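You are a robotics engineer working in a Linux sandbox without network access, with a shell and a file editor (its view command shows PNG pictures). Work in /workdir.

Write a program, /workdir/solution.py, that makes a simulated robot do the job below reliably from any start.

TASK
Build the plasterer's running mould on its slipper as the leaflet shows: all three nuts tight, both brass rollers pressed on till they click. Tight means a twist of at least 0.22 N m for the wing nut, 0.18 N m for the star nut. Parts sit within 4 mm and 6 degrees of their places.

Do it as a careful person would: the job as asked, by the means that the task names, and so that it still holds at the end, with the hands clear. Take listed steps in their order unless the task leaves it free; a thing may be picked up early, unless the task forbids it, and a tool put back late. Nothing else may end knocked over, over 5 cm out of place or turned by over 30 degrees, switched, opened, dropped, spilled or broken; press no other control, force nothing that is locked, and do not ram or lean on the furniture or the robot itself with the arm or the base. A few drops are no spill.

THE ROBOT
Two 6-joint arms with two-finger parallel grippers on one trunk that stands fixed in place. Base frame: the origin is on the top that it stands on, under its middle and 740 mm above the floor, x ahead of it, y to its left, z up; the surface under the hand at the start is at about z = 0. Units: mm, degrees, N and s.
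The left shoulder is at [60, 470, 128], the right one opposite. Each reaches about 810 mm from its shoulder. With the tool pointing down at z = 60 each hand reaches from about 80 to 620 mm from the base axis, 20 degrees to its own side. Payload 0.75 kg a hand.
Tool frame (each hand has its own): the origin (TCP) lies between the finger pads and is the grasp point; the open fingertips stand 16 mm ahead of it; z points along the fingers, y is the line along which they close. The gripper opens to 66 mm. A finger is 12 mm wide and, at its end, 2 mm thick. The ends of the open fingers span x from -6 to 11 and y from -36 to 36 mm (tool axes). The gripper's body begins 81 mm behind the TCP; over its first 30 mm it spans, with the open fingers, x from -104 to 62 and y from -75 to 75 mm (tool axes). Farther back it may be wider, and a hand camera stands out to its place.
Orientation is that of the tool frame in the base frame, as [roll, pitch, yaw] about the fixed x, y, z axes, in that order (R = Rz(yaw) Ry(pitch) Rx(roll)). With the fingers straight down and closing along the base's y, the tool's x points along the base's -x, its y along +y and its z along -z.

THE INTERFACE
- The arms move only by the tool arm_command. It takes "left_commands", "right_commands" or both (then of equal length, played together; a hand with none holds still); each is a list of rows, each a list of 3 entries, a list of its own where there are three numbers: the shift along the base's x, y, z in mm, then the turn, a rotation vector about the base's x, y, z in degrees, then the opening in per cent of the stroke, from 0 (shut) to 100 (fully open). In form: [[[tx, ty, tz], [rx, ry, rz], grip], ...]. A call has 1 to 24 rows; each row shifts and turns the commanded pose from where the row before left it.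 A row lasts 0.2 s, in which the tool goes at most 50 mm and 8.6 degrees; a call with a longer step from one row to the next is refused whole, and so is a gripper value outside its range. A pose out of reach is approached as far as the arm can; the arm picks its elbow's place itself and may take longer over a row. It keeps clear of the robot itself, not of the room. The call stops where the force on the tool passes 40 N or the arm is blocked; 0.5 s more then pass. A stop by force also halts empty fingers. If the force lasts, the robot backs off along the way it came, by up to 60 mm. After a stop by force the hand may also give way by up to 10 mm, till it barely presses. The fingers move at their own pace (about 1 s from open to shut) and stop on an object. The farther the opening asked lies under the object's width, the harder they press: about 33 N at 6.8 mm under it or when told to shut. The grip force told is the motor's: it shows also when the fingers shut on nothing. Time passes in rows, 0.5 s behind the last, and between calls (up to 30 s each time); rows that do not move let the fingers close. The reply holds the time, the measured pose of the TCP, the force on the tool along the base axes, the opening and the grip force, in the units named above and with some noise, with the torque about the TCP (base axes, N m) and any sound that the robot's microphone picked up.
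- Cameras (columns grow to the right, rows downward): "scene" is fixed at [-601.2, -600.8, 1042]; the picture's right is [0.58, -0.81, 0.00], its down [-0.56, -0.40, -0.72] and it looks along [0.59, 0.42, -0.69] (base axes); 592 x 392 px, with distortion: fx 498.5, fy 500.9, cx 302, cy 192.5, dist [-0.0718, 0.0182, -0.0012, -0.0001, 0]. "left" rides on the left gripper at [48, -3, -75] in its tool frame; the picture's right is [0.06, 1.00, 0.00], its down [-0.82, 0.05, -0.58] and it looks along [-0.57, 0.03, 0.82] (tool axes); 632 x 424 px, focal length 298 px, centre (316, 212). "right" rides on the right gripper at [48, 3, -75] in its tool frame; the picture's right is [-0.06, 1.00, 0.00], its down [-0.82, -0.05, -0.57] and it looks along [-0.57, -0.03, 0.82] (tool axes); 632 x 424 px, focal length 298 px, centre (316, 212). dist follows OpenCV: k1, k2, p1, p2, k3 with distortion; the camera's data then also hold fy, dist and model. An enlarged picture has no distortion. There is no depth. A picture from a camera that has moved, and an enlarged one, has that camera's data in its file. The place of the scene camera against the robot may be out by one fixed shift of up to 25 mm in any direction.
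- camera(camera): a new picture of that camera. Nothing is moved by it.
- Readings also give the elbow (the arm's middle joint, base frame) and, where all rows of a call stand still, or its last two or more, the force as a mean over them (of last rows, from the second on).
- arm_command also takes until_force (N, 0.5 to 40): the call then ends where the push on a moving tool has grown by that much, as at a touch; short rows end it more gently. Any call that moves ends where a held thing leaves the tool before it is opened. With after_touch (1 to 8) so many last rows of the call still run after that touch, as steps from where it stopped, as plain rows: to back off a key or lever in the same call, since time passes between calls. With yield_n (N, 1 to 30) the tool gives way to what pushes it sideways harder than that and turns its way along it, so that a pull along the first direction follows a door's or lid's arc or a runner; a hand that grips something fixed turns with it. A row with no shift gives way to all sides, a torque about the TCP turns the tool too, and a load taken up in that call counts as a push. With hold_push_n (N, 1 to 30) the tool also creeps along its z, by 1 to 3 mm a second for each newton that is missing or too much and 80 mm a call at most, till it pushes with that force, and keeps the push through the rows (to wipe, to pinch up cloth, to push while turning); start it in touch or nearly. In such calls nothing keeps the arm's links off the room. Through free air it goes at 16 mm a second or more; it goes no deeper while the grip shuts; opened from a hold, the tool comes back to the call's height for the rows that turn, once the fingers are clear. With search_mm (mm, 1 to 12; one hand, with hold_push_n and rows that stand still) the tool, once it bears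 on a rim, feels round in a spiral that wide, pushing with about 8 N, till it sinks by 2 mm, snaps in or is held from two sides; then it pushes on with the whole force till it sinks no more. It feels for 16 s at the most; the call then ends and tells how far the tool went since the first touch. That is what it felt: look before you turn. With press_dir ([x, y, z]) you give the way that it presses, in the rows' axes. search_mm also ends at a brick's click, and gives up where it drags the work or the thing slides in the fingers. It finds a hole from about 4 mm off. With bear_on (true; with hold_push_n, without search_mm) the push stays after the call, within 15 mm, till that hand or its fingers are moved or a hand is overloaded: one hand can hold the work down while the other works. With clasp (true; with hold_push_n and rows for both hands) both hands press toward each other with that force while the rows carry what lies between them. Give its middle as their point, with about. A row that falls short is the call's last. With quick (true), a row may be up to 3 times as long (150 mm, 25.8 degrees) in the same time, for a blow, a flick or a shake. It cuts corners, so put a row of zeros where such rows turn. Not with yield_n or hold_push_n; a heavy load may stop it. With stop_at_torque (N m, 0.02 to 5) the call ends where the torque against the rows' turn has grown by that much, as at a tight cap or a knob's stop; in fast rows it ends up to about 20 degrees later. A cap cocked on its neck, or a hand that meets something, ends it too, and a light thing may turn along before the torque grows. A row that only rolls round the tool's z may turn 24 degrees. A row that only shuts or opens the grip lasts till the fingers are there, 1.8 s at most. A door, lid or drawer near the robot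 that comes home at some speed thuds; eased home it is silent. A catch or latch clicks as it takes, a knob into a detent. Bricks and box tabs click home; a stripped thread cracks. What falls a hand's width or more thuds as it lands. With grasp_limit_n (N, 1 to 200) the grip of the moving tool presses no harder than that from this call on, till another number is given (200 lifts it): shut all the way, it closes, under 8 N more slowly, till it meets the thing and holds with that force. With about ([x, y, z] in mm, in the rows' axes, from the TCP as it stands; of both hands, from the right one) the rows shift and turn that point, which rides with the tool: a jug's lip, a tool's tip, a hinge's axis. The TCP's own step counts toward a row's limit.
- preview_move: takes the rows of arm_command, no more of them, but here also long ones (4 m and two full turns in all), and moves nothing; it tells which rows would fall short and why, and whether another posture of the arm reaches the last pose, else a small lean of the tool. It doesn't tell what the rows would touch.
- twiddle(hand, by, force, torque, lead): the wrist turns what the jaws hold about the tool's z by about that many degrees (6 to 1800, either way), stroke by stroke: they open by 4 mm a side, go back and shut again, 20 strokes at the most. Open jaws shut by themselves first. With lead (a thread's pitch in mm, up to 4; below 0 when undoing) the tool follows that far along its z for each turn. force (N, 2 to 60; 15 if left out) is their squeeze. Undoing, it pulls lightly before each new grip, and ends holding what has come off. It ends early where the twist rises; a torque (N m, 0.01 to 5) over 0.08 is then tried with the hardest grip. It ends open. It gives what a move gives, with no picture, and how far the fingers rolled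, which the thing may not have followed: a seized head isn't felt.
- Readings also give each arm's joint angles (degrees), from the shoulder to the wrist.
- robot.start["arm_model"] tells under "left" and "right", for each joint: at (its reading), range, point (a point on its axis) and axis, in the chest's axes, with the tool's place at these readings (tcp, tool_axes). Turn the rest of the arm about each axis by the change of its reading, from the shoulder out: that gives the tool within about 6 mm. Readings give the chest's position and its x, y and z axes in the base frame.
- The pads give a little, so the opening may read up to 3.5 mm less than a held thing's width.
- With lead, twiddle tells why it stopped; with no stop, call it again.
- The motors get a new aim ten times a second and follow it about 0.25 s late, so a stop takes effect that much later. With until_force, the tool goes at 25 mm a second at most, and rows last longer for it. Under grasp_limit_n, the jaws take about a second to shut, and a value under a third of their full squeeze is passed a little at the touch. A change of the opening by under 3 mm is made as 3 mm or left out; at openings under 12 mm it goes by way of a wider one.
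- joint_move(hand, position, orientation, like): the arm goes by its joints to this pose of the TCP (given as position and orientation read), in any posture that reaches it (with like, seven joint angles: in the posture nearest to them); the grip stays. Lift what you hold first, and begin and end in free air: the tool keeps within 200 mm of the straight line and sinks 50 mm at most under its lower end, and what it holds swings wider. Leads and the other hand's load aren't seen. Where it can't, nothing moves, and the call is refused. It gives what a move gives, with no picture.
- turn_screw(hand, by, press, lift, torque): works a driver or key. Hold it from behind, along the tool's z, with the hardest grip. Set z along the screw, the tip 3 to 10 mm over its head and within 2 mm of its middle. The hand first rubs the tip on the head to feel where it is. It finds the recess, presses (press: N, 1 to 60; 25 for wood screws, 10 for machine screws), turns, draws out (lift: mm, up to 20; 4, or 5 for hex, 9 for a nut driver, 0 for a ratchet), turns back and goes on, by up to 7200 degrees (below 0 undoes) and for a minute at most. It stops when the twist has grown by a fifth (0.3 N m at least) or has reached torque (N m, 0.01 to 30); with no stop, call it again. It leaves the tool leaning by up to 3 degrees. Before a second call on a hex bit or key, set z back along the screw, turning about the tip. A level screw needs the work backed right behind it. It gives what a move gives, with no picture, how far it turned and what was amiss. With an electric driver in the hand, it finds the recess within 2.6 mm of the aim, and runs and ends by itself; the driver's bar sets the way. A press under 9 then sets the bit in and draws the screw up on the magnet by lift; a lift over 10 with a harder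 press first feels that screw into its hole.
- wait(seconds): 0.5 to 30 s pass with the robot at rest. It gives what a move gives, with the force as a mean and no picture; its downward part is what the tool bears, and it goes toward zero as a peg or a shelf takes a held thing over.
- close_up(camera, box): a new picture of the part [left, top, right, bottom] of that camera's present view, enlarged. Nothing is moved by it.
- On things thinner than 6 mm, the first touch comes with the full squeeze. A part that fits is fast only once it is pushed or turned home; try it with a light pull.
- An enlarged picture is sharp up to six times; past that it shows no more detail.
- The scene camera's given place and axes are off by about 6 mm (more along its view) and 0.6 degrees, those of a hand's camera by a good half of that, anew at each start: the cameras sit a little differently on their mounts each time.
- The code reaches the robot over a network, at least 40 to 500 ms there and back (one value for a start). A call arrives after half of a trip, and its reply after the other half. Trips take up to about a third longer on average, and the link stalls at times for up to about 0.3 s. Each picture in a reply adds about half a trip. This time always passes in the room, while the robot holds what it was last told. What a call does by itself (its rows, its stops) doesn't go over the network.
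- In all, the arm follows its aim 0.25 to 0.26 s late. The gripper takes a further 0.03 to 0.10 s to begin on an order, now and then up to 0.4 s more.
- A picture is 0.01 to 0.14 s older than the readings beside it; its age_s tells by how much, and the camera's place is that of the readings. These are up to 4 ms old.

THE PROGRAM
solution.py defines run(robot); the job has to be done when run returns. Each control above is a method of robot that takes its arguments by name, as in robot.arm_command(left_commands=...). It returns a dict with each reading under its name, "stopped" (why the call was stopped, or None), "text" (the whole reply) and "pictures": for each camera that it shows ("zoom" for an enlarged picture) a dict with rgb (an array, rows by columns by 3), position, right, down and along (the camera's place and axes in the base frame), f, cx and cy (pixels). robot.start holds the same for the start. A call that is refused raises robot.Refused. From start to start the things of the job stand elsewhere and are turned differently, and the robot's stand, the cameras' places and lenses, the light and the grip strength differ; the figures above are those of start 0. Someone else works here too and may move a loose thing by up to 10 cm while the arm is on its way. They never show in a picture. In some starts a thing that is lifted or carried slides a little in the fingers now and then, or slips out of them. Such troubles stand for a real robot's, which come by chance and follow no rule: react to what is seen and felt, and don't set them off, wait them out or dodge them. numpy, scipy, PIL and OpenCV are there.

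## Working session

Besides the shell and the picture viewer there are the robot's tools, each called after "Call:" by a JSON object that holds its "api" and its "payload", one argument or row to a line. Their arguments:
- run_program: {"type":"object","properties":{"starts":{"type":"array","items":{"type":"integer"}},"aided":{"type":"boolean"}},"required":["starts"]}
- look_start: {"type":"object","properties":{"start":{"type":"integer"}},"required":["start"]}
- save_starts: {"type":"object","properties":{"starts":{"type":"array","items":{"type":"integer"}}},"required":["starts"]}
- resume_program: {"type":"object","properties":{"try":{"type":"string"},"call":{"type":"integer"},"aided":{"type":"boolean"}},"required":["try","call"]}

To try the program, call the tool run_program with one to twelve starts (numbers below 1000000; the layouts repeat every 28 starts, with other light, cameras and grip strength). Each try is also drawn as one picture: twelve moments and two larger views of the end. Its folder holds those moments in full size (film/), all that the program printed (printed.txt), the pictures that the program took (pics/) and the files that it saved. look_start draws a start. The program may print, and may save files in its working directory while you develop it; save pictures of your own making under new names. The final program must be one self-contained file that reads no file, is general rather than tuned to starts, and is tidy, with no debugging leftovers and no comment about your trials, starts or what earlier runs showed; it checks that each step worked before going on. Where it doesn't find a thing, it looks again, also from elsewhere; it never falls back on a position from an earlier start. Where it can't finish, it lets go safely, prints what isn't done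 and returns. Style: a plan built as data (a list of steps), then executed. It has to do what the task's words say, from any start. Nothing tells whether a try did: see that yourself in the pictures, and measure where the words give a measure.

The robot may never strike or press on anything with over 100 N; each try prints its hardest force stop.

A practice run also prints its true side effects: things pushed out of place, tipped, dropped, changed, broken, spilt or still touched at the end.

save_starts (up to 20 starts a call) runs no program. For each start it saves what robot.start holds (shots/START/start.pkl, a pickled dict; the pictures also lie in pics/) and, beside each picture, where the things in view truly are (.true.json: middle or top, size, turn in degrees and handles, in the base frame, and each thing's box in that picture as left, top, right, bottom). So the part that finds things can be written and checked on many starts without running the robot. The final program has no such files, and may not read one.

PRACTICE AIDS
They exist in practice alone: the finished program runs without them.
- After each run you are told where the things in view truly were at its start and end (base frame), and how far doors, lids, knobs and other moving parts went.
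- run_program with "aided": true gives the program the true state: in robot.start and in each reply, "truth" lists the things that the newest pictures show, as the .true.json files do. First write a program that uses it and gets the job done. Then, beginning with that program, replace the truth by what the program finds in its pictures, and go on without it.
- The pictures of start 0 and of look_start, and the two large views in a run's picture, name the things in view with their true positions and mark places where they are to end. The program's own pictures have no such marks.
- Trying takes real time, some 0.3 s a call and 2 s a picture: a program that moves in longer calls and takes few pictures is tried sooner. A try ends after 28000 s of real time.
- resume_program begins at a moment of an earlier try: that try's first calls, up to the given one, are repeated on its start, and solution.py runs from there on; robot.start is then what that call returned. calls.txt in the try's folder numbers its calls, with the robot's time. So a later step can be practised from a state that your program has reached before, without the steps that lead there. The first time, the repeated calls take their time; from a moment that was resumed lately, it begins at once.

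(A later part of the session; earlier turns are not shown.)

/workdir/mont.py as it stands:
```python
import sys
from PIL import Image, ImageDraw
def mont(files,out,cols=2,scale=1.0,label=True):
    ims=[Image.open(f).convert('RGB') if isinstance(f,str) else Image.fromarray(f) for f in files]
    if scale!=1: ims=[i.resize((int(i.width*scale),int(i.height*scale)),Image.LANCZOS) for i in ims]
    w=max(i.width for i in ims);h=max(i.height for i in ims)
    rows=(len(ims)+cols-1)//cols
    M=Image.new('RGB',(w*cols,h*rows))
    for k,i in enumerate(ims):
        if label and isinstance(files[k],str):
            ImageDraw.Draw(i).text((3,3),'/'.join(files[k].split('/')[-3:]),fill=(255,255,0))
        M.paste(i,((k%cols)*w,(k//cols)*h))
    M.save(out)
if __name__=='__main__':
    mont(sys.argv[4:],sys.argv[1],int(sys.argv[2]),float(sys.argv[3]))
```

```bash
cd /workdir && cat src/f_scout.py
```

```text
# ---------------------------------------------------------------- finding things

# Mean and scatter of the tints by which stuffs are told apart at first sight, and the stuffs that look alike.
HUES = {BENCH: ((0.16, -0.28, 5.1), (0.05, 0.08, 0.3)), WOOD: ((0.42, -0.36, 4.6), (0.09, 0.1, 0.45)),
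        STEEL: ((0.04, -0.07, 5.0), (0.08, 0.09, 0.45)), GREEN: ((-0.14, -0.18, 4.6), (0.06, 0.07, 0.6)),
        BRASS: ((0.27, -0.85, 4.8), (0.2, 0.3, 0.6)), BLACK: ((0.06, -0.05, 3.7), (0.07, 0.08, 0.6))}
ALIKE = np.array([BENCH, WOOD, WOOD, STEEL, STEEL, GREEN, BRASS, BLACK, BLACK, BLACK, STEEL, STEEL])
LOOKS = {"slipper": (WOOD,), "tray": (GREEN,), "leaflet": (STEEL,), "stock": (WOOD, GREEN), "template": (STEEL, GREEN),
         "brace": (WOOD,), "star nut": (BLACK, STEEL), "roller": (BRASS,), "washer": (STEEL,), "wing nut": (STEEL,)}
HOLDERS = {"stock": ("socket", 22.0), "template": ("hanger", 14.0)}
SYMMETRY = {"washer": 10, "roller": 10, "wing nut": 180, "star nut": 60}
PEGS = np.array([(-28.0, 40.0, 18.0), (-28.0, -40.0, 18.0)])
WORKSPACE = np.array([(-70.0, -520.0), (550.0, 520.0)])
MIRRORING, ROUND = ("washer", "wing nut"), ("washer", "roller")
GLOSS = {"washer": 1.0, "wing nut": 1.0, "roller": 0.55}
# The turns from upright with which things come to rest after a fall.
LIES = {kind: np.array([turn(spin) for spin in [0 * Z] + {
    "stock": [90 * X, -90 * X], "template": [90 * X, -81 * X], "brace": [94 * Y, -94 * Y, -90 * X], "wing nut": [90 * Y, 114 * Y, 42 * X],
    "star nut": [90 * X, 67 * X, 180 * X], "roller": [90 * X, 180 * X]}.get(kind, [])]) for kind in LOOKS}
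FACING = ("slipper", "tray", "leaflet")
# Poses of the left hand, above all things, to look round from: x, y, z, heading and lean. The right one's mirror them.
FIRST_VIEWS = [(260, 280, 310, 180, -5), (270, 200, 310, -110, 0), (250, 300, 310, -35, -10)]
VIEW_RANGE = (160, 90, 310, -180, -30), (380, 340, 330, 180, 10)
SPOTS = np.array([(x, y, 10.0) for x in range(-50, 441, 20) for y in range(-420, 421, 20)])
ANYWHERE, PROPPED = (150, 150, 0.1, 0.05, 0.05, 40), (4, 4, 4, 5, 5, 5)


def in_workspace(points):
    return ((points[..., :2] > WORKSPACE[0]) & (points[..., :2] < WORKSPACE[1])).all(-1)


def allowed(kind, places, headings):
    """Whether a thing may stand so: within the robot's workspace, and the large ones facing it."""
    return in_workspace(places) & (np.abs(wrap(headings)) < (60 if kind in FACING else 181))


def over(body, points):
    """Whether points are over the board that a tray or slipper is."""
    return (np.abs(at(inv(body.pose), points))[..., :2] < body.solids[0].high[:2]).all(-1)


def likeness(tint, stuffs):
    """For each pixel, the chance that it shows one of these stuffs."""
    odds = {stuff: (1 + (((tint - mean) / scatter) ** 2).sum(-1) / 8) ** -5.5 / np.prod(scatter)
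            for stuff, (mean, scatter) in HUES.items()}
    return sum(odds[stuff] for stuff in stuffs) / sum(odds.values())


def strangeness(tint, expected):
    """For each pixel, how unlike it is to the others that should show the same stuff; 0 to 1."""
    usual = np.zeros_like(tint)
    for stuff in np.unique(expected):
        usual[expected == stuff] = np.median(tint[expected == stuff], 0)
    return 1 - np.exp(-(((tint - usual) / (0.12, 0.12, 0.55)) ** 2).sum(-1))


def spread_out(points, count):
    """So many of some points, each as far as can be from those before."""
    chosen, far = [], np.linalg.norm(points - points.mean(0), axis=1)
    for _ in range(count):
        chosen.append(points[far.argmax()])
        far = np.minimum(far if len(chosen) > 1 else np.inf, np.linalg.norm(points - chosen[-1], axis=1))
    return np.array(chosen)


CELL, CORNERS = 3.0, {kind: spread_out(np.vstack([SKINS[kind]] + [solid.corners for solid in SHAPES[kind]]), 80) for kind in LOOKS}


def pins_down(T, found):
    """Whether a match leaves a thing in a pose no way to slide on its support."""
    ways = block_diag(T[:2, :3], T[2, :3])
    planar = ways @ found.weight @ ways.T + np.diag((1e-4, 1e-4, 1e-2))
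    return np.linalg.eigvalsh(np.linalg.inv(planar)[:2, :2]).max() < 0.7 ** 2


def gape(picture, camera, body):
    """From -1 to 1: how much darker than its rim a hole looks that a small thing turns to a camera; 0 if it turns none."""
    (solids, T), eye = body, camera[:3, 3]
    for hole in [solid for solid in solids if solid.stuff == HOLE]:
        rings = at(T, hole.middle + np.multiply.outer((0.5, 1.6), hole.corners - hole.middle))
        if (cast([body], eye, unit(rings[0] - eye))[2] == HOLE).all():
            inner, outer = np.median(tints(sample(picture.smooth, picture.project(camera, rings)[0]))[..., 2], 1)
            return float(np.clip((outer - inner - 0.1) / 0.3, -1, 1))
    return 0.0


def borrowed(picture, camera, body, others):
    """The share of a body's edges that lie where the others would show an edge anyway."""
    edges = Outline(picture, camera, body, others, 6.0)
    sides = [cast(others, camera[:3, 3], picture.rays(camera, edges.pixels + step * edges.across)) for step in (-4, 4)]
    (_, _, near, near_normal), (_, _, far, far_normal) = sides
    return ((near != far) | ((near_normal * far_normal).sum(1) < 0.6)).sum() / max(len(near), 1)


class Scout:
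    """Finding the things whose places aren't known."""

    def __init__(self, cell):
        self.cell, self.credit = cell, dict.fromkeys(cell.things, 0)
        self.chances = {thing: np.ones(len(SPOTS)) for thing in cell.things}
        self.relief = None

    def missing(self, kinds=LOOKS):
        return [thing for kind in kinds for thing in self.cell.all(kind) if not thing.placed]

    def sought(self):
        """The missing things that can be looked for: small ones only once all that they may lie on is known."""
        return [thing for thing in self.missing() if thing.name not in SYMMETRY or len(self.supports(thing.name)) == 2]

    def odds(self, thing):
        """How likely a missing thing is to be at each spot."""
        tray, odds = self.cell.one("tray"), self.chances[thing]
        if thing.name in MIRRORING and tray.known:
            odds = odds * (1 + 100 * over(tray, SPOTS))
        return odds / odds.sum()

    def supports(self, kind):
        return [body for body in map(self.cell.one, ("tray", "slipper")) if body.known and kind in SYMMETRY]

    def map_relief(self):
        """Note how high the known things stand over each cell of the workspace."""
        cells = np.stack(np.meshgrid(*(np.arange(*ends, CELL) + CELL / 2 for ends in WORKSPACE.T), [0.0], indexing="ij"), -1)
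        eye = np.r_[WORKSPACE.mean(0), 1e5]
        bodies = [thing.shape for thing in self.cell.things if thing.known and not isinstance(thing.parent, Arm)]
        heights = (1 - cast(bodies, eye, cells.reshape(-1, 3) - eye)[0].clip(0, 1)) * eye[2]
        self.relief = cv2.erode(heights.reshape(cells.shape[:2]), np.ones((3, 3)))

    def stances(self, thing, places):
        """The poses in which a thing rests at some (x, y, heading, lie). A washer may sit on a peg or lean against it."""
        kind, T = thing.name, np.tile(np.eye(4), (len(places), 1, 1))
        T[:, :3, :3] = Rotation.from_rotvec(places[:, 2:3] * Z, degrees=True).as_matrix() @ LIES[kind][places[:, 3].astype(int)]
        T[:, :2, 3], T[:, 2, 3] = places[:, :2], HOLDERS.get(kind, (None, 0.0))[1]
        if thing.upset:
            points = CORNERS[kind] @ T[:, :3, :3].transpose(0, 2, 1) + T[:, None, :3, 3]
            cells = ((points[..., :2] - WORKSPACE[0]) // CELL).astype(int).clip(0, np.subtract(self.relief.shape, 1))
            T[:, 2, 3] += (self.relief[cells[..., 0], cells[..., 1]] - points[..., 2]).max(1)
        for body in self.supports(kind):
            T[over(body, T[:, :3, 3]) & (not thing.upset or kind == "washer"), 2, 3] = body.solids[0].high[2]
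            for peg in at(body.pose, PEGS) if (kind, body.name) == ("washer", "tray") else ():
                away = (T[:, :3, 3] - peg) * (1, 1, 0)
                far = np.linalg.norm(away, axis=1)
                leans = far < 17.6
                tilt = np.interp(far[leans], (11.5, 13.5, 15.1, 17.6), (38, 33, 30, 26.4))
                T[leans, :3, :3] = Rotation.from_rotvec(np.cross(Z, unit(away[leans])) * tilt[:, None], degrees=True).as_matrix()
                T[leans, :3, 3] += unit(away[leans]) * (11.5 - far[leans, None]).clip(0) + np.outer(11.25 * np.sin(np.radians(tilt)), Z)
                T[far < 6] = pose(peg)
        return T

    def propose(self, picture, arm, thing, stride=3):
        """Places where a thing would best account for colours that nothing known accounts for: (score, place, pose)."""
        cell, camera, rng, kind = self.cell, arm.camera.pose, self.cell.rng, thing.name
        grid = np.stack(np.meshgrid(*(np.arange(1, n, stride) for n in picture.size)), -1)
        rays = picture.rays(camera, grid.reshape(-1, 2))
        depth, which, stuff, normal = cast(cell.around(arm) + [arm.fingers.shape], camera[:3, 3], rays)
        robot = cv2.dilate(np.uint8(stuff == ROBOT).reshape(grid.shape[:2]), np.ones((5, 5))).ravel() > 0
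        looks = LOOKS[kind][:1] if thing.upset and kind in HOLDERS else LOOKS[kind]
        tint, explained = tints(picture.smooth[1::stride, 1::stride]).reshape(-1, 3), np.isin(ALIKE[stuff], looks) | robot
        if thing.upset and looks == (WOOD,):
            faces = np.unique(np.c_[which, np.round(normal)], axis=0, return_inverse=True)[1].ravel()
            explained &= robot | (strangeness(tint, faces) < 0.3)
        own = 0 if kind in MIRRORING else np.clip(1.6 * likeness(tint, looks) - 0.1, 0, 1)
        own = np.minimum(own + GLOSS.get(kind, 0) * strangeness(tint, stuff), 1)
        ground = picture.on_level(camera, grid.reshape(-1, 2), 0)
        explained |= (stuff == BENCH) & ~in_workspace(ground)
        value, own = (2 * own - 1) * ~explained, own * np.where(explained, 0.3, 1.0)
        holder, foot = (None, 0.0) if thing.upset else HOLDERS.get(kind, (None, 0.0))
        points = SKINS[kind] if holder is None else np.vstack([SKINS[kind], SKINS[holder]])
        points, size = spread_out(points, 60), np.ptp(points, axis=0).max()
        points += unit(points.mean(0) - points) * min(size / 25, 5)
        circle = np.array([turn(Z * a)[:2, 0] for a in range(0, 360, 20)])

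        def rate(places):
            T = self.stances(thing, places)
            pixels, far = picture.project(camera, points @ T[:, :3, :3].transpose(0, 2, 1) + T[:, None, :3, 3])
            middle = pixels.mean(1, keepdims=True)
            halo = middle + 1.3 * np.abs(pixels - middle).max((1, 2), keepdims=True) * circle
            within, round_it = ((p.clip(0, picture.size - 3) / stride).astype(int) @ (1, grid.shape[1]) for p in (pixels, halo))
            shown = picture.holds(pixels) * (far < depth[within] + 8) * (far > 20)
            score = (value[within] * shown).mean(1) - own[round_it].mean(1) * (1.0 if size < 60 else 0.3)
            return score * allowed(kind, places, places[:, 2]) * (shown.mean(1) > (0.25 if kind == "leaflet" else 0.4))

        seeds, best = np.flatnonzero((value > 0.3) & (rays[:, 2] < -0.15)), []
        solid = [body.shape for body in cell.things if body.known] + [TRUNK]
        for lie, axes in enumerate(LIES[kind][:None if thing.upset else 1] if len(seeds) else ()):
            chosen, headings = rng.choice(seeds, 40000), rng.uniform(-180, 180, 40000)
            offsets = Rotation.from_rotvec(np.outer(headings, Z), degrees=True).apply(rng.choice(points @ axes.T, len(chosen)))
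            heights = offsets[:, 2] + foot + (8 * (kind in SYMMETRY) + 30 * thing.upset) * rng.random(len(chosen))
            spots = camera[:3, 3] + rays[chosen] * ((heights - camera[2, 3]) / rays[chosen, 2])[:, None] - offsets
            places = np.c_[spots[:, :2], headings, 0 * headings + lie][allowed(kind, spots, headings)][:5000]
            if not len(places):
                continue
            period = SYMMETRY[kind] if kind in SYMMETRY and abs(axes[2, 2]) > 0.99 else 360
            places = places[np.argsort(-rate(places))]
            bins = np.floor(places / (size / 3, size / 3, 360 if period < 360 else 45, 1))
            places = places[np.sort(np.unique(bins, axis=0, return_index=True)[1])[:60]]
            for reach in (1.0, 0.7, 0.5, 0.3, 0.2, 0.1):
                trials = places[:, None] + rng.normal(size=(len(places), 16, 4)) * (size / 8, size / 8, 20, 0) * reach
                trials[:, 0] = places
                scores = rate(trials.reshape(-1, 4)).reshape(-1, 16)
                places = trials[np.arange(len(places)), scores.argmax(1)]
            for score, place, T in sorted(zip(scores.max(1), places, self.stances(thing, places)), key=lambda entry: -entry[0]):
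                like = any(other[3] == lie and norm(T[:3, 3] - U[:3, 3]) < size / 4 and abs(wrap(place[2] - other[2], period)) < 35
                           for _, other, U in best)
                if score > 0.05 and not like and (gaps(at(T, points), solid, 1) < -2).mean() < 0.15:
                    best.append((score, place, T))
        return sorted(best, key=lambda entry: -entry[0])

    def suppose(self, thing, T, play):
        """Note a thing as resting somewhere near this pose, in its holder if it has one; it may be propped up by some play."""
        if thing.name in HOLDERS and not thing.upset:
            holder = self.cell.one(HOLDERS[thing.name][0])
            holder.put(None, T, ANYWHERE)
            thing.put(holder, T, (0.7, 0.7, 0.5, 0.5, 0.5, 0.7))
            return
        spreads = np.array(ANYWHERE)
        if play or tilt_of(T) > 5:
            spreads[2:5] = max(play, 1), max(2 * play, 3), max(2 * play, 3)
        if thing.name in ROUND and abs(T[2, 2]) > 0.7:
            spreads[5] = 0.5
        thing.put(None, T, spreads, pose(at(T, SKINS[thing.name].mean(0)) if play else T[:3, 3]))

    def try_at(self, picture, arm, thing, T, lie, play):
        """Match a thing near a pose without noting anything; gives the pose tried last, the match and its spread."""
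        size = np.ptp(SKINS[thing.name], axis=0).max()
        for narrow in (1.0, 0.4):
            self.suppose(thing, T, play)
            ray, up = unit(at(inv(T), arm.camera.pose[:3, 3])), T[2, :3]
            hint = block_diag((np.eye(3) - np.outer(ray, ray)) / (2 + size / 25) ** 2, np.outer(up, up) / (15 if size < 60 else 7) ** 2)
            found, spread = self.cell.measure(picture, arm, thing, hint=hint / narrow ** 2, more=thing.parent.solids if thing.parent else ())
            for body in [thing.parent, thing][thing.parent is None:]:
                body.lose()
            if narrow < 1 or found is None or found.quality < 0.4 or found.count < 30:
                return T, found, spread
            seen = picture.project(arm.camera.pose, at(T, found.step[:3]))[0]
            heading = heading_of(T @ nudge(found.step) @ pose(axes=LIES[thing.name][lie].T))
            again = np.r_[picture.on_level(arm.camera.pose, seen, T[2, 3])[:2], heading, lie]
            T = T @ nudge(found.step) if play else self.stances(thing, again[None])[0]

    def spot(self, picture, arm, thing):
        """Look for a thing in a picture and note it if it is clearly there. Gives the (score, pose) that looked likely."""
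        def apart(T):
            return all(norm((T - twin.pose)[:3, 3]) > 16 for twin in self.cell.all(thing.name) if twin.known)

        kind, last, trials, tried = thing.name, thing.pose, [], []
        if thing.upset:
            self.map_relief()
            trials = [(T, 0, 5) for T in [last] + [self.cell.one(holder).pose for holder in HOLDERS.get(kind, ())[:1]]]
        likely = [entry for entry in self.propose(picture, arm, thing) if apart(entry[2])]
        likely = [entry for entry in likely[:20 if thing.upset else 6] if entry[0] > 0.5 * likely[0][0]]
        trials += [(T, int(place[3]), play) for _, place, T in likely for play in (0, 5)[:1 + thing.upset]]
        for T, lie, play in trials:
            T, found, spread = self.try_at(picture, arm, thing, T, lie, play)
            log('   spot', thing.name, 'lie', lie, play, step_of(T), found and 'q %.2f n %d' % (found.quality, found.count), found and found.step)
            if found is not None and found.count >= (35 if kind in SYMMETRY else 80) and pins_down(T, found):
                U, quality = T @ nudge(found.step), found.quality - 2 / found.count - play / 100
                if kind in SYMMETRY:
                    sunk = gaps(at(U, CORNERS[kind]), self.cell.around(arm), 1) < -6
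                    quality += 0.25 * gape(picture, arm.camera.pose, (thing.solids, U)) - (sunk.mean() > 0.12)
                elif thing.upset:
                    quality -= max(borrowed(picture, arm.camera.pose, (thing.solids, U), self.cell.backdrop(arm, thing)) - 0.15, 0)
                if apart(U) and allowed(kind, T[:2, 3], heading_of(T)):
                    tried.append((quality, len(tried), U, T, play, found, spread))
        thing.local = last
        if tried:
            quality, _, U, T, play, found, spread = max(tried)
            turned = [np.degrees(norm((V - U)[:3, 2])) if kind in SYMMETRY else norm(turn_of(V[:3, :3].T @ U[:3, :3])) for _, _, V, *_ in tried]
            rivals = [other + (0.05 if kind in SYMMETRY else 0.12) for (other, _, V, *_), angle in zip(tried, turned)
                      if angle > 35 and (kind not in PAIRED or thing.upset and norm((V - U)[:3, 3]) < 40)]
            self.tried = tried
            if quality > max([0.6 if kind == "tray" else 0.63 if thing.upset else 0.7] + rivals):
                self.suppose(thing, T, play)
                self.cell.belief.learn(thing, arm.camera, spread, found)
                self.credit[thing] = 0
                log('   FOUND', thing.name, step_of(thing.pose))
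        return [(score, T) for score, _, T in likely]

    def shown(self, arm, T, picture):
        """For each spot, the chance that a thing there is made out in such a picture from this tool pose."""
        camera = T @ arm.camera.local
        pixels, depth = picture.project(camera, SPOTS)
        away = SPOTS - camera[:3, 3]
        far = np.linalg.norm(away, axis=1)
        bodies = [thing.shape for thing in self.cell.things if thing.known] + [TRUNK, (arm.fingers.solids, T)]
        clear = cast(bodies, camera[:3, 3], unit(away))[0] > far - 30
        return picture.holds(pixels, 25) * (depth > 20) * clear * np.minimum(0.6 * picture.f / far, 0.8)

    def search(self, picture, arm):
        """Fit the known things in a picture, drop those that it belies, and look for the missing ones.
        Gives the places, the likeliest first, where a small one may be."""
        for thing in [thing for kind in LOOKS for thing in self.cell.all(kind) if thing.known]:
            self.credit[thing] += {True: 2, None: 0, False: -1}[self.cell.fit(picture, arm, thing)]
            if self.credit[thing] < -1 and thing.parent is not self.cell.one("slipper") and thing is not arm.load:
                self.lose(thing)
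        hints, missed = [], set()
        for thing in self.missing():
            if thing.name not in missed and thing in self.sought():
                likely = self.spot(picture, arm, thing)
                if not thing.known:
                    missed.add(thing.name)
                    nearness = [np.linalg.norm(SPOTS - T[:3, 3], axis=1) < 30 for _, T in likely]
                    hints += [(score * self.odds(thing)[near].sum(), T[:3, 3]) for (score, T), near in zip(likely, nearness)
                              if thing.name in SYMMETRY and score > (0.15 if thing.name == "roller" else 0.3)]
        shown = self.shown(arm, arm.pose, picture)
        for thing in self.missing(missed):
            self.chances[thing] *= 1 - shown
        return [place for _, place in sorted(hints, key=lambda hint: -hint[0])]

    def lose(self, thing):
        """Note that a thing isn't where it was, though likely not far off."""
        log('LOST', thing.name, step_of(thing.pose))
        self.chances[thing] = 1 + 200 * np.exp(-(np.linalg.norm((SPOTS - thing.pose[:3, 3])[:, :2], axis=1) / 90) ** 2)
        thing.lose()

    def scan(self, arm, T):
        """Search a hand's whole view from a pose, and enlarged parts of it where small things may be."""
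        cell, tray, enlarged = self.cell, self.cell.one("tray"), []
        cell.park(cell.other(arm))
        if arm.load is None and arm.grip < OPEN:
            arm.set_grip(OPEN)
        cell.travel(arm, T)
        arm.pause(2)
        picture = arm.snap()
        hints = self.search(picture, arm)
        if tray.known and self.missing(MIRRORING):
            hints.insert(0, tray.pose[:3, 3])
        for place in hints:
            wanted = any(thing.name in SYMMETRY for thing in self.sought()) and len(enlarged) < 3
            shown = picture.holds(picture.project(arm.camera.pose, place)[0], 10)
            if wanted and shown and all(norm(place - other) > 55 for other in enlarged):
                enlarged.append(place)
                self.search(arm.snap(cell.frame(arm, place + np.vstack([np.eye(3), -np.eye(3)]) * (70, 70, 20))), arm)

    @staticmethod
    def view(arm, x, y, z, heading, lean):
        return pose((x, y * arm.sign, z), downward(heading * arm.sign, lean))

    def find(self, kinds=LOOKS, views=14):
        """Look round, each time from where the most is to be hoped for, till no thing of these kinds is missing."""
        cell = self.cell
        for count in range(views):
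            if not self.missing(kinds):
                break
            for thing in self.missing(kinds):
                thing.upset |= count > 5 and thing.name in LOOSE
            odds = sum(self.odds(thing) for thing in self.sought())
            poses = [(arm, self.view(arm, *view)) for arm in cell.arms for view in cell.rng.uniform(*VIEW_RANGE, (30, 5))]
            poses = [(arm, T) for arm, T in poses if joint_room(arm.joints(T)) > 3]
            arm, T = max(poses, key=lambda view: odds @ self.shown(*view, view[0].view) * (0.8 if cell.parked(view[0]) else 1))
            doubtful = [thing for thing in self.missing() if thing.upset]
            self.scan(arm, T)
            for thing in doubtful:
                if thing.known:
                    self.check(arm, thing)

    def check(self, arm, thing):
        """Look at a thing that may have fallen from a second side, and drop it if it doesn't show there."""
        cell, points = self.cell, at(thing.pose, SKINS[thing.name])
        here, distance = unit(points.mean(0) - arm.camera.pose[:3, 3]), 170 if thing.name in SYMMETRY else 230
        for hand in sorted(cell.arms, key=lambda hand: norm(hand.shoulder - points.mean(0))):
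            cell.park(cell.other(hand))
            if hand.load is None and cell.go_and_see(hand, spread_out(points, 12), distance, liking=lambda ray: -abs(ray @ here - 0.6)):
                cell.look(hand, cell.landmarks(thing))
                if cell.look(hand, [thing], points, {thing: PROPPED})[thing] is False:
                    self.lose(thing)
                return

    def survey(self):
        """Find all things, from several sides even if fewer would do, since that also shows the arms' errors."""
        cell = self.cell
        for arm in cell.arms:
            arm.line(moved(arm.pose, Z * max(310 - arm.pose[2, 3], 0)), 25)
        for arm in (cell.right, cell.left):
            for view in FIRST_VIEWS:
                self.scan(arm, self.view(arm, *view))
        self.find()
```

```bash
cd /workdir && cat src/b_shapes.py | sed -n 1,222p; ls runs | tail -8; cat runs/050_start26/printed.txt | tail -30; ls runs/050_start26
```

```text
# ---------------------------------------------------------------- the things' shapes

BENCH, WOOD, PALE, STEEL, ZINC, GREEN, BRASS, BLACK, HOLE, ROBOT, PAPER, GLINT = range(12)
BLUNT, SHARP, LIDS = range(3)


class Solid:
    """A convex solid between two rings of corners. It shows no edges, all, or only those of its lids."""

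    def __init__(self, low, high, stuff, sharp=SHARP):
        low, high = np.array(low, float), np.array(high, float)
        n = len(low)
        self.corners = np.vstack([low, high])
        self.stuff, self.sharp = stuff, sharp
        self.middle = self.corners.mean(0)
        self.low, self.high = self.corners.min(0), self.corners.max(0)
        self.radius = np.linalg.norm(self.corners - self.middle, axis=1).max()
        low2, high2 = np.roll(low, -1, 0), np.roll(high, -1, 0)
        normals = unit(np.vstack([np.cross(low, low2).sum(0), np.cross(high, high2).sum(0),
                                  np.cross(high2 - low, high - low2)]))
        spots = np.vstack([low.mean(0), high.mean(0), (low + low2 + high + high2) / 4])
        self.normals = normals * np.sign(((spots - self.middle) * normals).sum(1))[:, None]
        self.offsets = (self.normals * spots).sum(1)
        i = np.arange(n)
        j = (i + 1) % n
        self.ends = np.vstack([np.c_[i, j], np.c_[i + n, j + n], np.c_[j, j + n]])
        self.faces = np.vstack([np.c_[0 * i, i + 2], np.c_[0 * i + 1, i + 2], np.c_[i + 2, j + 2]])
        self.creased = (self.normals[self.faces[:, 0]] * self.normals[self.faces[:, 1]]).sum(1) < 0.6

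    def hit(self, eye, rays):
        """How far along each ray it is met (inf where missed), and on which face."""
        towards = rays @ self.normals.T
        towards[np.abs(towards) < 1e-9] = 1e-9
        t = (self.offsets - self.normals @ eye) / towards
        entering = np.where(towards < 0, t, -np.inf)
        face, near = entering.argmax(1), entering.max(1)
        met = (near < np.where(towards > 0, t, np.inf).min(1)) & (near > 0)
        return np.where(met, near, np.inf), face


def prism(outline, axis, low, high, stuff, sharp=SHARP):
    return Solid(np.insert(np.array(outline, float), axis, low, 1),
                 np.insert(np.array(outline, float), axis, high, 1), stuff, sharp)


def box(xs, ys, zs, stuff, sharp=SHARP):
    return prism([(xs[0], ys[0]), (xs[1], ys[0]), (xs[1], ys[1]), (xs[0], ys[1])], 2, *zs, stuff, sharp)


def post(x, y, zs, radius, stuff, top_radius=None, sides=20, sharp=SHARP):
    a = np.arange(sides) * 2 * np.pi / sides
    ring = np.c_[np.cos(a), np.sin(a), 0 * a] * (1 + 3.3 / sides ** 2)
    return Solid(ring * radius + (x, y, zs[0]), ring * (top_radius or radius) + (x, y, zs[1]), stuff, sharp)


def disc(x, y, z, radius, stuff=HOLE):
    """A patch on a face: a dark hole, or bare metal that glints."""
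    return post(x, y, (z - 0.02, z + 0.02), radius, stuff, sharp=LIDS)


def pin(x, y, zs, radius, stuff, chamfer=1.3):
    neck = zs[1] - chamfer
    return [post(x, y, (zs[0], neck), radius, stuff, sharp=BLUNT),
            post(x, y, (neck, zs[1]), radius, stuff, radius - chamfer, sharp=BLUNT),
            disc(x, y, zs[1], radius - chamfer, GLINT if stuff == STEEL else stuff)]


def profile(levels, back, ys, stuff):
    """A plate with a straight back edge; levels are (z, x) points up its moulded front edge."""
    return [prism([(x0, z0), (back, z0), (back, z1), (x1, z1)], 1, *ys, stuff)
            for (z0, x0), (z1, x1) in zip(levels, levels[1:]) if z1 > z0]


def slipper_shape():
    """The board with its mortise and, on each side, a stud, a dowel and a roller pin."""
    solids = [box((-58, 58), (-140, 140), (0, 22), WOOD), box((-25.4, 25.4), (-9.4, 9.4), (21.98, 22.02), HOLE, LIDS)]
    for side in (1, -1):
        solids += pin(42, side * 107, (22, 53), 4, STEEL, 0.95) + pin(42, side * 43.8, (22, 38), 4, PALE)
        solids += pin(-50, side * 115, (22, 34.5), 4, STEEL)
    return solids


def stock_shape():
    """The moulded plate with a tenon below and a stud on top."""
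    levels = [(0, -55), (17.2, -55), (17.2, -36), (27.5, -36), (29, -26), (36, -14), (48, -5), (61, -1), (82.3, 0),
              (82.3, -14), (93, -17), (101, -27), (102.3, -37), (102.3, -55), (124.5, -55)]
    tenon = [box((-25, 25), (-9, 9), (-16, 0), WOOD), box((-23, 23), (-7, 7), (-18, -16), WOOD, BLUNT)]
    return profile(levels, 55, (-9, 9), WOOD) + tenon + pin(12, 0, (124.5, 140), 3.0, STEEL, 0.9)


def template_shape():
    """The zinc sheet with its tab and the flange that it hangs by, in the stock's frame."""
    levels = [(0, -55), (16, -55), (16, -40), (26, -40), (28, -28), (34, -17), (46, -8), (60, -4), (79.7, -3),
              (79.7, -17), (91, -21), (98, -29), (99.5, -39), (99.5, -55), (126, -55)]
    tab, flange = box((-55, -30), (-12, -9.5), (126, 149), ZINC), box((-4, 26), (-9.5, 9), (123.5, 126), ZINC)
    return profile(levels, 26, (-12, -9.5), ZINC) + [tab, flange, disc(12, 0, 126, 4)]


def brace_shape():
    """A foot with two holes, an upright and a strut."""
    strut = prism([(-15.6, 11.6), (3.6, 11.6), (42.5, 68), (42.5, 94.9)], 0, -7.9, 7.9, WOOD)
    return [box((-14, 14), (-56, 56), (0, 11.6), WOOD), box((-7.9, 7.9), (42.5, 56), (11.6, 95), WOOD), strut,
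            disc(0, 22.1, 11.6, 4.5), disc(0, -41.1, 11.6, 4.5)]


def washer_shape():
    return [post(0, 0, (0, 5), 11.25, STEEL, sides=24, sharp=LIDS), disc(0, 0, 5, 5, GLINT), disc(0, 0, 0, 5, GLINT)]


def wing_shape():
    wing = np.array([(6.6, 0.8), (20.87, 13.74), (21.07, 18.63), (19.24, 22.8), (12.6, 21.8), (6.6, 11.5)])
    hub = [post(0, 0, (0, 11.1), 7.74, STEEL, 7.94, sides=24), disc(0, 0, 11.1, 4.3, GLINT)]
    return hub + [prism(wing * (side, 1), 0, -1.9, 1.9, STEEL) for side in (1, -1)]


def star_shape():
    """A knob of six lobes with a chamfered top, on a stem."""
    lobes = np.radians(np.arange(0, 360, 60))
    knob = [post(11.25 * np.cos(a), 11.25 * np.sin(a), (17, 27.3), 5.75, BLACK, sides=14) for a in lobes]
    knob += [post(0, 0, (17, 27.3), 14.35, BLACK)]
    rims = [solid.corners[len(solid.corners) // 2:] for solid in knob]
    chamfers = [Solid(rim, rim * (14.5 / 17, 14.5 / 17, 29 / 27.3), BLACK) for rim in rims]
    stem = [post(0, 0, (0, 14.5), 7.7, BLACK), post(0, 0, (14.5, 17), 7.7, BLACK, 14.35), disc(0, 0, 0, 4)]
    return knob + chamfers + stem


def roller_shape():
    return [post(0, 0, (0, 15.8), 12, BRASS, sides=28), post(0, 0, (15.8, 17.8), 12, BRASS, 8, sides=28),
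            disc(0, 0, 0, 4.6)]


def tray_shape():
    """The board with the two pegs for the washers."""
    solids = [box((-60, 60), (-75, 75), (0, 8), GREEN)]
    for y in (40, -40):
        solids += [post(-28, y, (8, 18), 7.5, GREEN, sharp=BLUNT)] + pin(-28, y, (18, 24), 3, STEEL)
    return solids


def socket_shape():
    """The block that the stock stands in, in the stock's frame."""
    return [box((-60, 60), (-30, 30), (-22, 0), GREEN)]


def hanger_shape():
    """The stand that the template hangs on, in the template's frame."""
    return [box((-30, 50), (-30, 30), (-14, -6), GREEN), box((-60, 32.6), (-22, -6), (-14, -1.5), GREEN),
            box((-4, 26), (-9, 9), (-6, 123.5), GREEN)] + pin(12, 0, (123.5, 133), 2.7, STEEL)


def leaflet_shape():
    return [prism([(-96, 0), (-93, 0), (60, 263), (57, 265)], 1, -210, 210, PAPER),
            prism([(-93, 0), (96, 0), (60, 263)], 1, -205, 205, PAPER, BLUNT)]


def trunk_shape():
    solids = [post(0, 0, (0, 80), 48, ROBOT, sides=12, sharp=BLUNT), post(-8, 0, (80, 700), 28, ROBOT, sides=8, sharp=BLUNT)]
    for y in (470, -470):
        solids += [post(60, y, (0, 14), 104, ROBOT, sides=8, sharp=BLUNT),
                   post(60, y, (14, 150), 58, ROBOT, sides=12, sharp=BLUNT),
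                   box((-125, 0), (y - 45, y + 45), (0, 75), ROBOT, BLUNT)]
    return solids


def finger_shape(opening):
    """Both fingers in the tool's frame."""
    solids = []
    for side in (1, -1):
        rings = [[(x, side * (opening / 2 + y), z) for x, y in ((x0, y0), (x1, y0), (x1, y1), (x0, y1))]
                 for x0, x1, y0, y1, z in ((-1.84, 8.15, 0, 1.37, 15.5), (-20.2, 18.35, 5.1, 23.5, -35),
                                           (-24, 27, 4, 27, -43), (-28, 30, 4, 28, -58), (-22, 22, 4, 24, -78))]
        solids += [Solid(a, b, ROBOT, BLUNT if k else SHARP) for k, (a, b) in enumerate(zip(rings, rings[1:]))]
    return solids


# The gripper's body, the camera, the bracket opposite to that, and the wrist.
HAND = [box((-30, 30), (-75, 75), (-104, -78), ROBOT, BLUNT),
        prism([(28, -66), (48, -66), (62.5, -81), (62.5, -104), (28, -104)], 1, -18, 18, ROBOT, BLUNT),
        prism([(-30, -112), (-72, -92), (-104, -104), (-98, -142), (-30, -140)], 1, -24, 24, ROBOT, BLUNT),
        box((-30, 30), (-30, 30), (-225, -104), ROBOT, BLUNT)]
LINK = [box((-25, 320), (-27, 27), (-27, 27), ROBOT, BLUNT)]


def skin(solids, spacing):
    """Points all over the surfaces of some solids."""
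    def divide(a, b):
        return np.linspace(a, b, int(np.linalg.norm(b - a, axis=-1).max() / spacing) + 2)

    points = []
    for solid in solids:
        rings = solid.corners.reshape(2, -1, 3)
        rims = np.concatenate([divide(rings[:, k - 1], rings[:, k])[1:] for k in range(rings.shape[1])])
        middles = rings.mean(1)
        points += [divide(rims[:, 0], rims[:, 1])] + [divide(rims[:, k], 0 * rims[:, k] + middles[k]) for k in (0, 1)]
    points = np.vstack([p.reshape(-1, 3) for p in points])
    return points[np.unique(np.floor(points / (0.5 * spacing)), axis=0, return_index=True)[1]]


def gaps(points, bodies, within):
    """Each point's distance from the nearest of some (solids, pose) bodies, as far as it is within that much."""
    gap, columns = np.full(len(points), float(within)), np.ascontiguousarray(points.T)
    if not len(points):
        return gap
    middle, half = (columns.max(1) + columns.min(1)) / 2, np.ptp(columns, axis=1) / 2
    for solids, T in bodies:
        low, high = np.array([solid.low for solid in solids]), np.array([solid.high for solid in solids])
        centre, reach = (middle - T[:3, 3]) @ T[:3, :3], half @ np.abs(T[:3, :3]) + within
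        touched = np.flatnonzero(((centre + reach > low) & (centre - reach < high)).all(1))
        if not len(touched):
            continue
        local, low, high = T[:3, :3].T @ (columns - T[:3, 3:]), low[touched, :, None], high[touched, :, None]
        close = np.flatnonzero(((local > low.min(0) - within) & (local < high.max(0) + within)).all(0))
        local = np.take(local, close, 1)
        for solid, below, above in zip([solids[k] for k in touched], low, high) if len(close) else ():
            boxed = np.sqrt((np.maximum(np.maximum(below - local, local - above), 0) ** 2).sum(0))
            near = np.flatnonzero(boxed < within)
            if len(near) and solid.stuff not in (HOLE, GLINT):
                planes = (solid.normals @ np.take(local, near, 1) - solid.offsets[:, None]).max(0)
                gap[close[near]] = np.minimum(gap[close[near]], np.where(planes > 0, np.maximum(planes, boxed[near]), planes))
    return gap
048_start229
048_start230
048_start231
048_start232
048_start26
048_start27
049_start26
050_start26
258 creep tip [-4.3 11.8  3.3] F [0.3, 4.1, 3.2] true [([9.0, -333.0, 26.0], 72)] False
261 creep tip [-5.4 13.2  1.1] F [-0.5, -1.0, 0.2] true [([12.0, -332.0, 18.0], 59)] False
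265 creep tip [-6.5 14.5 -2.6] F [0.4, -1.5, 0.7] true [([12.0, -332.0, 18.0], 59)] False
the washer isn't where it should be
[  16.32 -332.61   13.02  -38.24  -13.06   -4.81]
calls.txt
film
film.png
fits.pkl
log.txt
moves.pkl
ov
p0258.png
p0261.png
p0265.png
pics
printed.txt
solution.py
```

```bash
cd /workdir && python3 mont.py m.png 3 1 runs/050_start26/p0258.png runs/050_start26/p0261.png runs/050_start26/p0265.png; tail -40 runs/050_start26/log.txt | cut -c1-220
```

```text
[346 492s]    spot washer lie 0 5 [  59.72  148.7     0.02   -0.     -0.   -118.62] None None
[346 492s]    spot washer lie 0 0 [248.06 145.97   0.02   0.     0.   112.35] q 0.04 n 16 [-6.17  3.32  0.37 -0.   -0.   -0.  ]
[346 492s]    spot washer lie 0 5 [248.06 145.97   0.02   0.     0.   112.35] q 0.14 n 13 [-4.48  3.68  7.37 -3.27 -6.57  0.  ]
[346 492s]    spot washer lie 0 0 [269.89 116.79  21.25   0.     0.   131.5 ] q 0.34 n 19 [ 1.83  5.6  -0.12 -0.   -0.    0.  ]
[346 492s]    spot washer lie 0 5 [269.89 116.79  21.25   0.     0.   131.5 ] q 0.36 n 15 [ 1.78  5.25  0.85 -3.72 -1.73  0.  ]
[346 492s]    spot washer lie 0 0 [269.35 -97.28  32.73   0.     0.    43.68] None None
[346 492s]    spot washer lie 0 5 [269.35 -97.28  32.73   0.     0.    43.68] None None
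[346 492s]    spot washer lie 0 0 [239.22 145.51   0.02   0.     0.   -77.34] q 0.07 n 18 [ 4.51 -5.09  0.63  0.    0.   -0.  ]
[346 492s]    spot washer lie 0 5 [239.22 145.51   0.02   0.     0.   -77.34] q 0.18 n 20 [ 2.54 -7.02  8.82  6.38  4.09  0.  ]
[346 492s]    spot washer lie 0 0 [276.53  30.69   0.02   0.     0.    61.8 ] q 0.00 n 13 [-1.28  2.06 -0.16 -0.   -0.    0.  ]
[346 492s]    spot washer lie 0 5 [276.53  30.69   0.02   0.     0.    61.8 ] q 0.00 n 12 [-0.97  0.38 -0.16  0.89 -1.29 -0.  ]
[346 492s]    spot washer lie 0 0 [277.8  102.08   0.02   0.     0.   139.45] q 0.06 n 17 [ 7.04  1.57 -0.32 -0.    0.    0.  ]
[346 492s]    spot washer lie 0 5 [277.8  102.08   0.02   0.     0.   139.45] q 0.12 n 20 [ 4.89  0.13  0.85 -0.1   2.07  0.  ]
[346 492s]    spot washer lie 0 0 [276.95  19.99   0.02   0.     0.   -33.28] q 0.00 n 13 [ 0.18 -0.11 -0.15 -0.    0.   -0.  ]
[346 492s]    spot washer lie 0 5 [276.95  19.99   0.02   0.     0.   -33.28] q 0.00 n 11 [-0.57 -0.15  0.06  0.37 -0.33  0.  ]
[346 492s]    spot washer lie 0 0 [ 283.06  -18.07    0.02   -0.     -0.   -100.32] q 0.08 n 11 [-5.37 -5.02 -0.02  0.   -0.    0.  ]
[346 492s]    spot washer lie 0 5 [ 283.06  -18.07    0.02   -0.     -0.   -100.32] q 0.05 n 11 [-7.02 -6.29  5.08  3.83 -3.03  0.  ]
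[346 492s]    spot washer lie 0 0 [ 283.35  -24.52    0.02   -0.     -0.   -110.24] q 0.07 n 8 [ 2.73 -2.73 -0.21  0.    0.   -0.  ]
[346 492s]    spot washer lie 0 5 [ 283.35  -24.52    0.02   -0.     -0.   -110.24] None None
[346 492s]    spot washer lie 0 0 [264.52  44.83  85.5    0.     0.    35.22] q 0.05 n 17 [-3.22  4.7   0.55 -0.   -0.    0.  ]
[346 492s]    spot washer lie 0 5 [264.52  44.83  85.5    0.     0.    35.22] q 0.03 n 20 [-3.08  4.39  4.32 -3.73 -4.03  0.  ]
[346 492s]    spot washer lie 0 0 [272.85 120.73   0.02   0.     0.   105.45] q 0.40 n 15 [ 0.32  5.23  0.07 -0.    0.    0.  ]
[346 492s]    spot washer lie 0 5 [272.85 120.73   0.02   0.     0.   105.45] q 0.35 n 16 [ 1.73  5.22  3.62 -4.19  1.1   0.  ]
[346 492s]    spot washer lie 0 0 [271.19 134.52   0.02   0.     0.   -43.14] q 0.18 n 19 [-0.04 -4.11 -0.12  0.   -0.    0.  ]
[346 492s]    spot washer lie 0 5 [271.19 134.52   0.02   0.     0.   -43.14] q 0.15 n 16 [-0.26 -3.74  1.85  2.91  0.85  0.  ]
[346 492s]    spot washer lie 0 0 [268.11 104.41  33.     0.     0.   125.43] q 0.24 n 24 [ 2.82  2.37 -1.34  0.    0.    0.  ]
[346 492s]    spot washer lie 0 5 [268.11 104.41  33.     0.     0.   125.43] q 0.24 n 28 [ 9.91  3.12  8.75 -1.43  7.65  0.  ]
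[346 492s]    spot washer lie 0 0 [277.83  94.95   0.02   0.     0.   -32.7 ] q 0.42 n 15 [-6.2  -6.8   0.13  0.   -0.    0.  ]
[346 492s]    spot washer lie 0 5 [277.83  94.95   0.02   0.     0.   -32.7 ] q 0.23 n 17 [-11.77   0.28  10.58   0.98  -7.01   0.  ]
[346 492s]    spot washer lie 0 0 [262.06 154.7    0.02   0.     0.   -46.72] q 0.05 n 27 [ 5.92 -4.15  0.64  0.    0.    0.  ]
[346 492s]    spot washer lie 0 5 [262.06 154.7    0.02   0.     0.   -46.72] q 0.01 n 28 [ 1.36 -4.38  3.27  4.34  2.    0.  ]
[346 492s]    spot washer lie 0 0 [267.3   67.79  33.12   0.     0.   -61.35] q 0.09 n 17 [ 0.79 -1.96 -0.7  -0.    0.   -0.  ]
[346 492s]    spot washer lie 0 5 [267.3   67.79  33.12   0.     0.   -61.35] q 0.10 n 16 [ 0.71 -1.96 -1.37  0.24  2.37 -0.  ]
[347 492s]   fit 347 left tray q 0.98 n 171 step [-0.14 -0.45 -0.68  0.02  0.03  0.04] sd [0.61 1.59 1.38 0.09 0.09 0.08]
[347 492s]   fit 347 left wing nut q 0.84 n 60 step [  0.31  15.75 -11.76  -0.01  -0.01  -0.  ] sd [0.32 9.31 6.87 0.09 0.1  0.12]
[347 492s]   fit 347 left wing nut q 0.89 n 112 step [  7.99  10.24 -11.11  -0.01   0.     0.  ] sd [5.01 6.4  6.87 0.09 0.09 0.13]
[347 492s]    spot washer lie 0 5 [  10.96 -351.91    1.2   -52.17    1.09    1.88] None None
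[347 492s]    spot washer lie 0 0 [  16.51 -340.37   17.97    0.      0.      0.  ] q 0.38 n 53 [-0.02  4.37 -0.48 -0.   -0.    0.01]
[347 492s]    spot washer lie 0 5 [  19.07 -329.16   14.93  -37.04    8.48    0.  ] None None
[347 492s] {'in_arm_command': 110, 'in_preview_move': 3, 'in_camera': 18, 'in_close_up': 65} cpu 65
```

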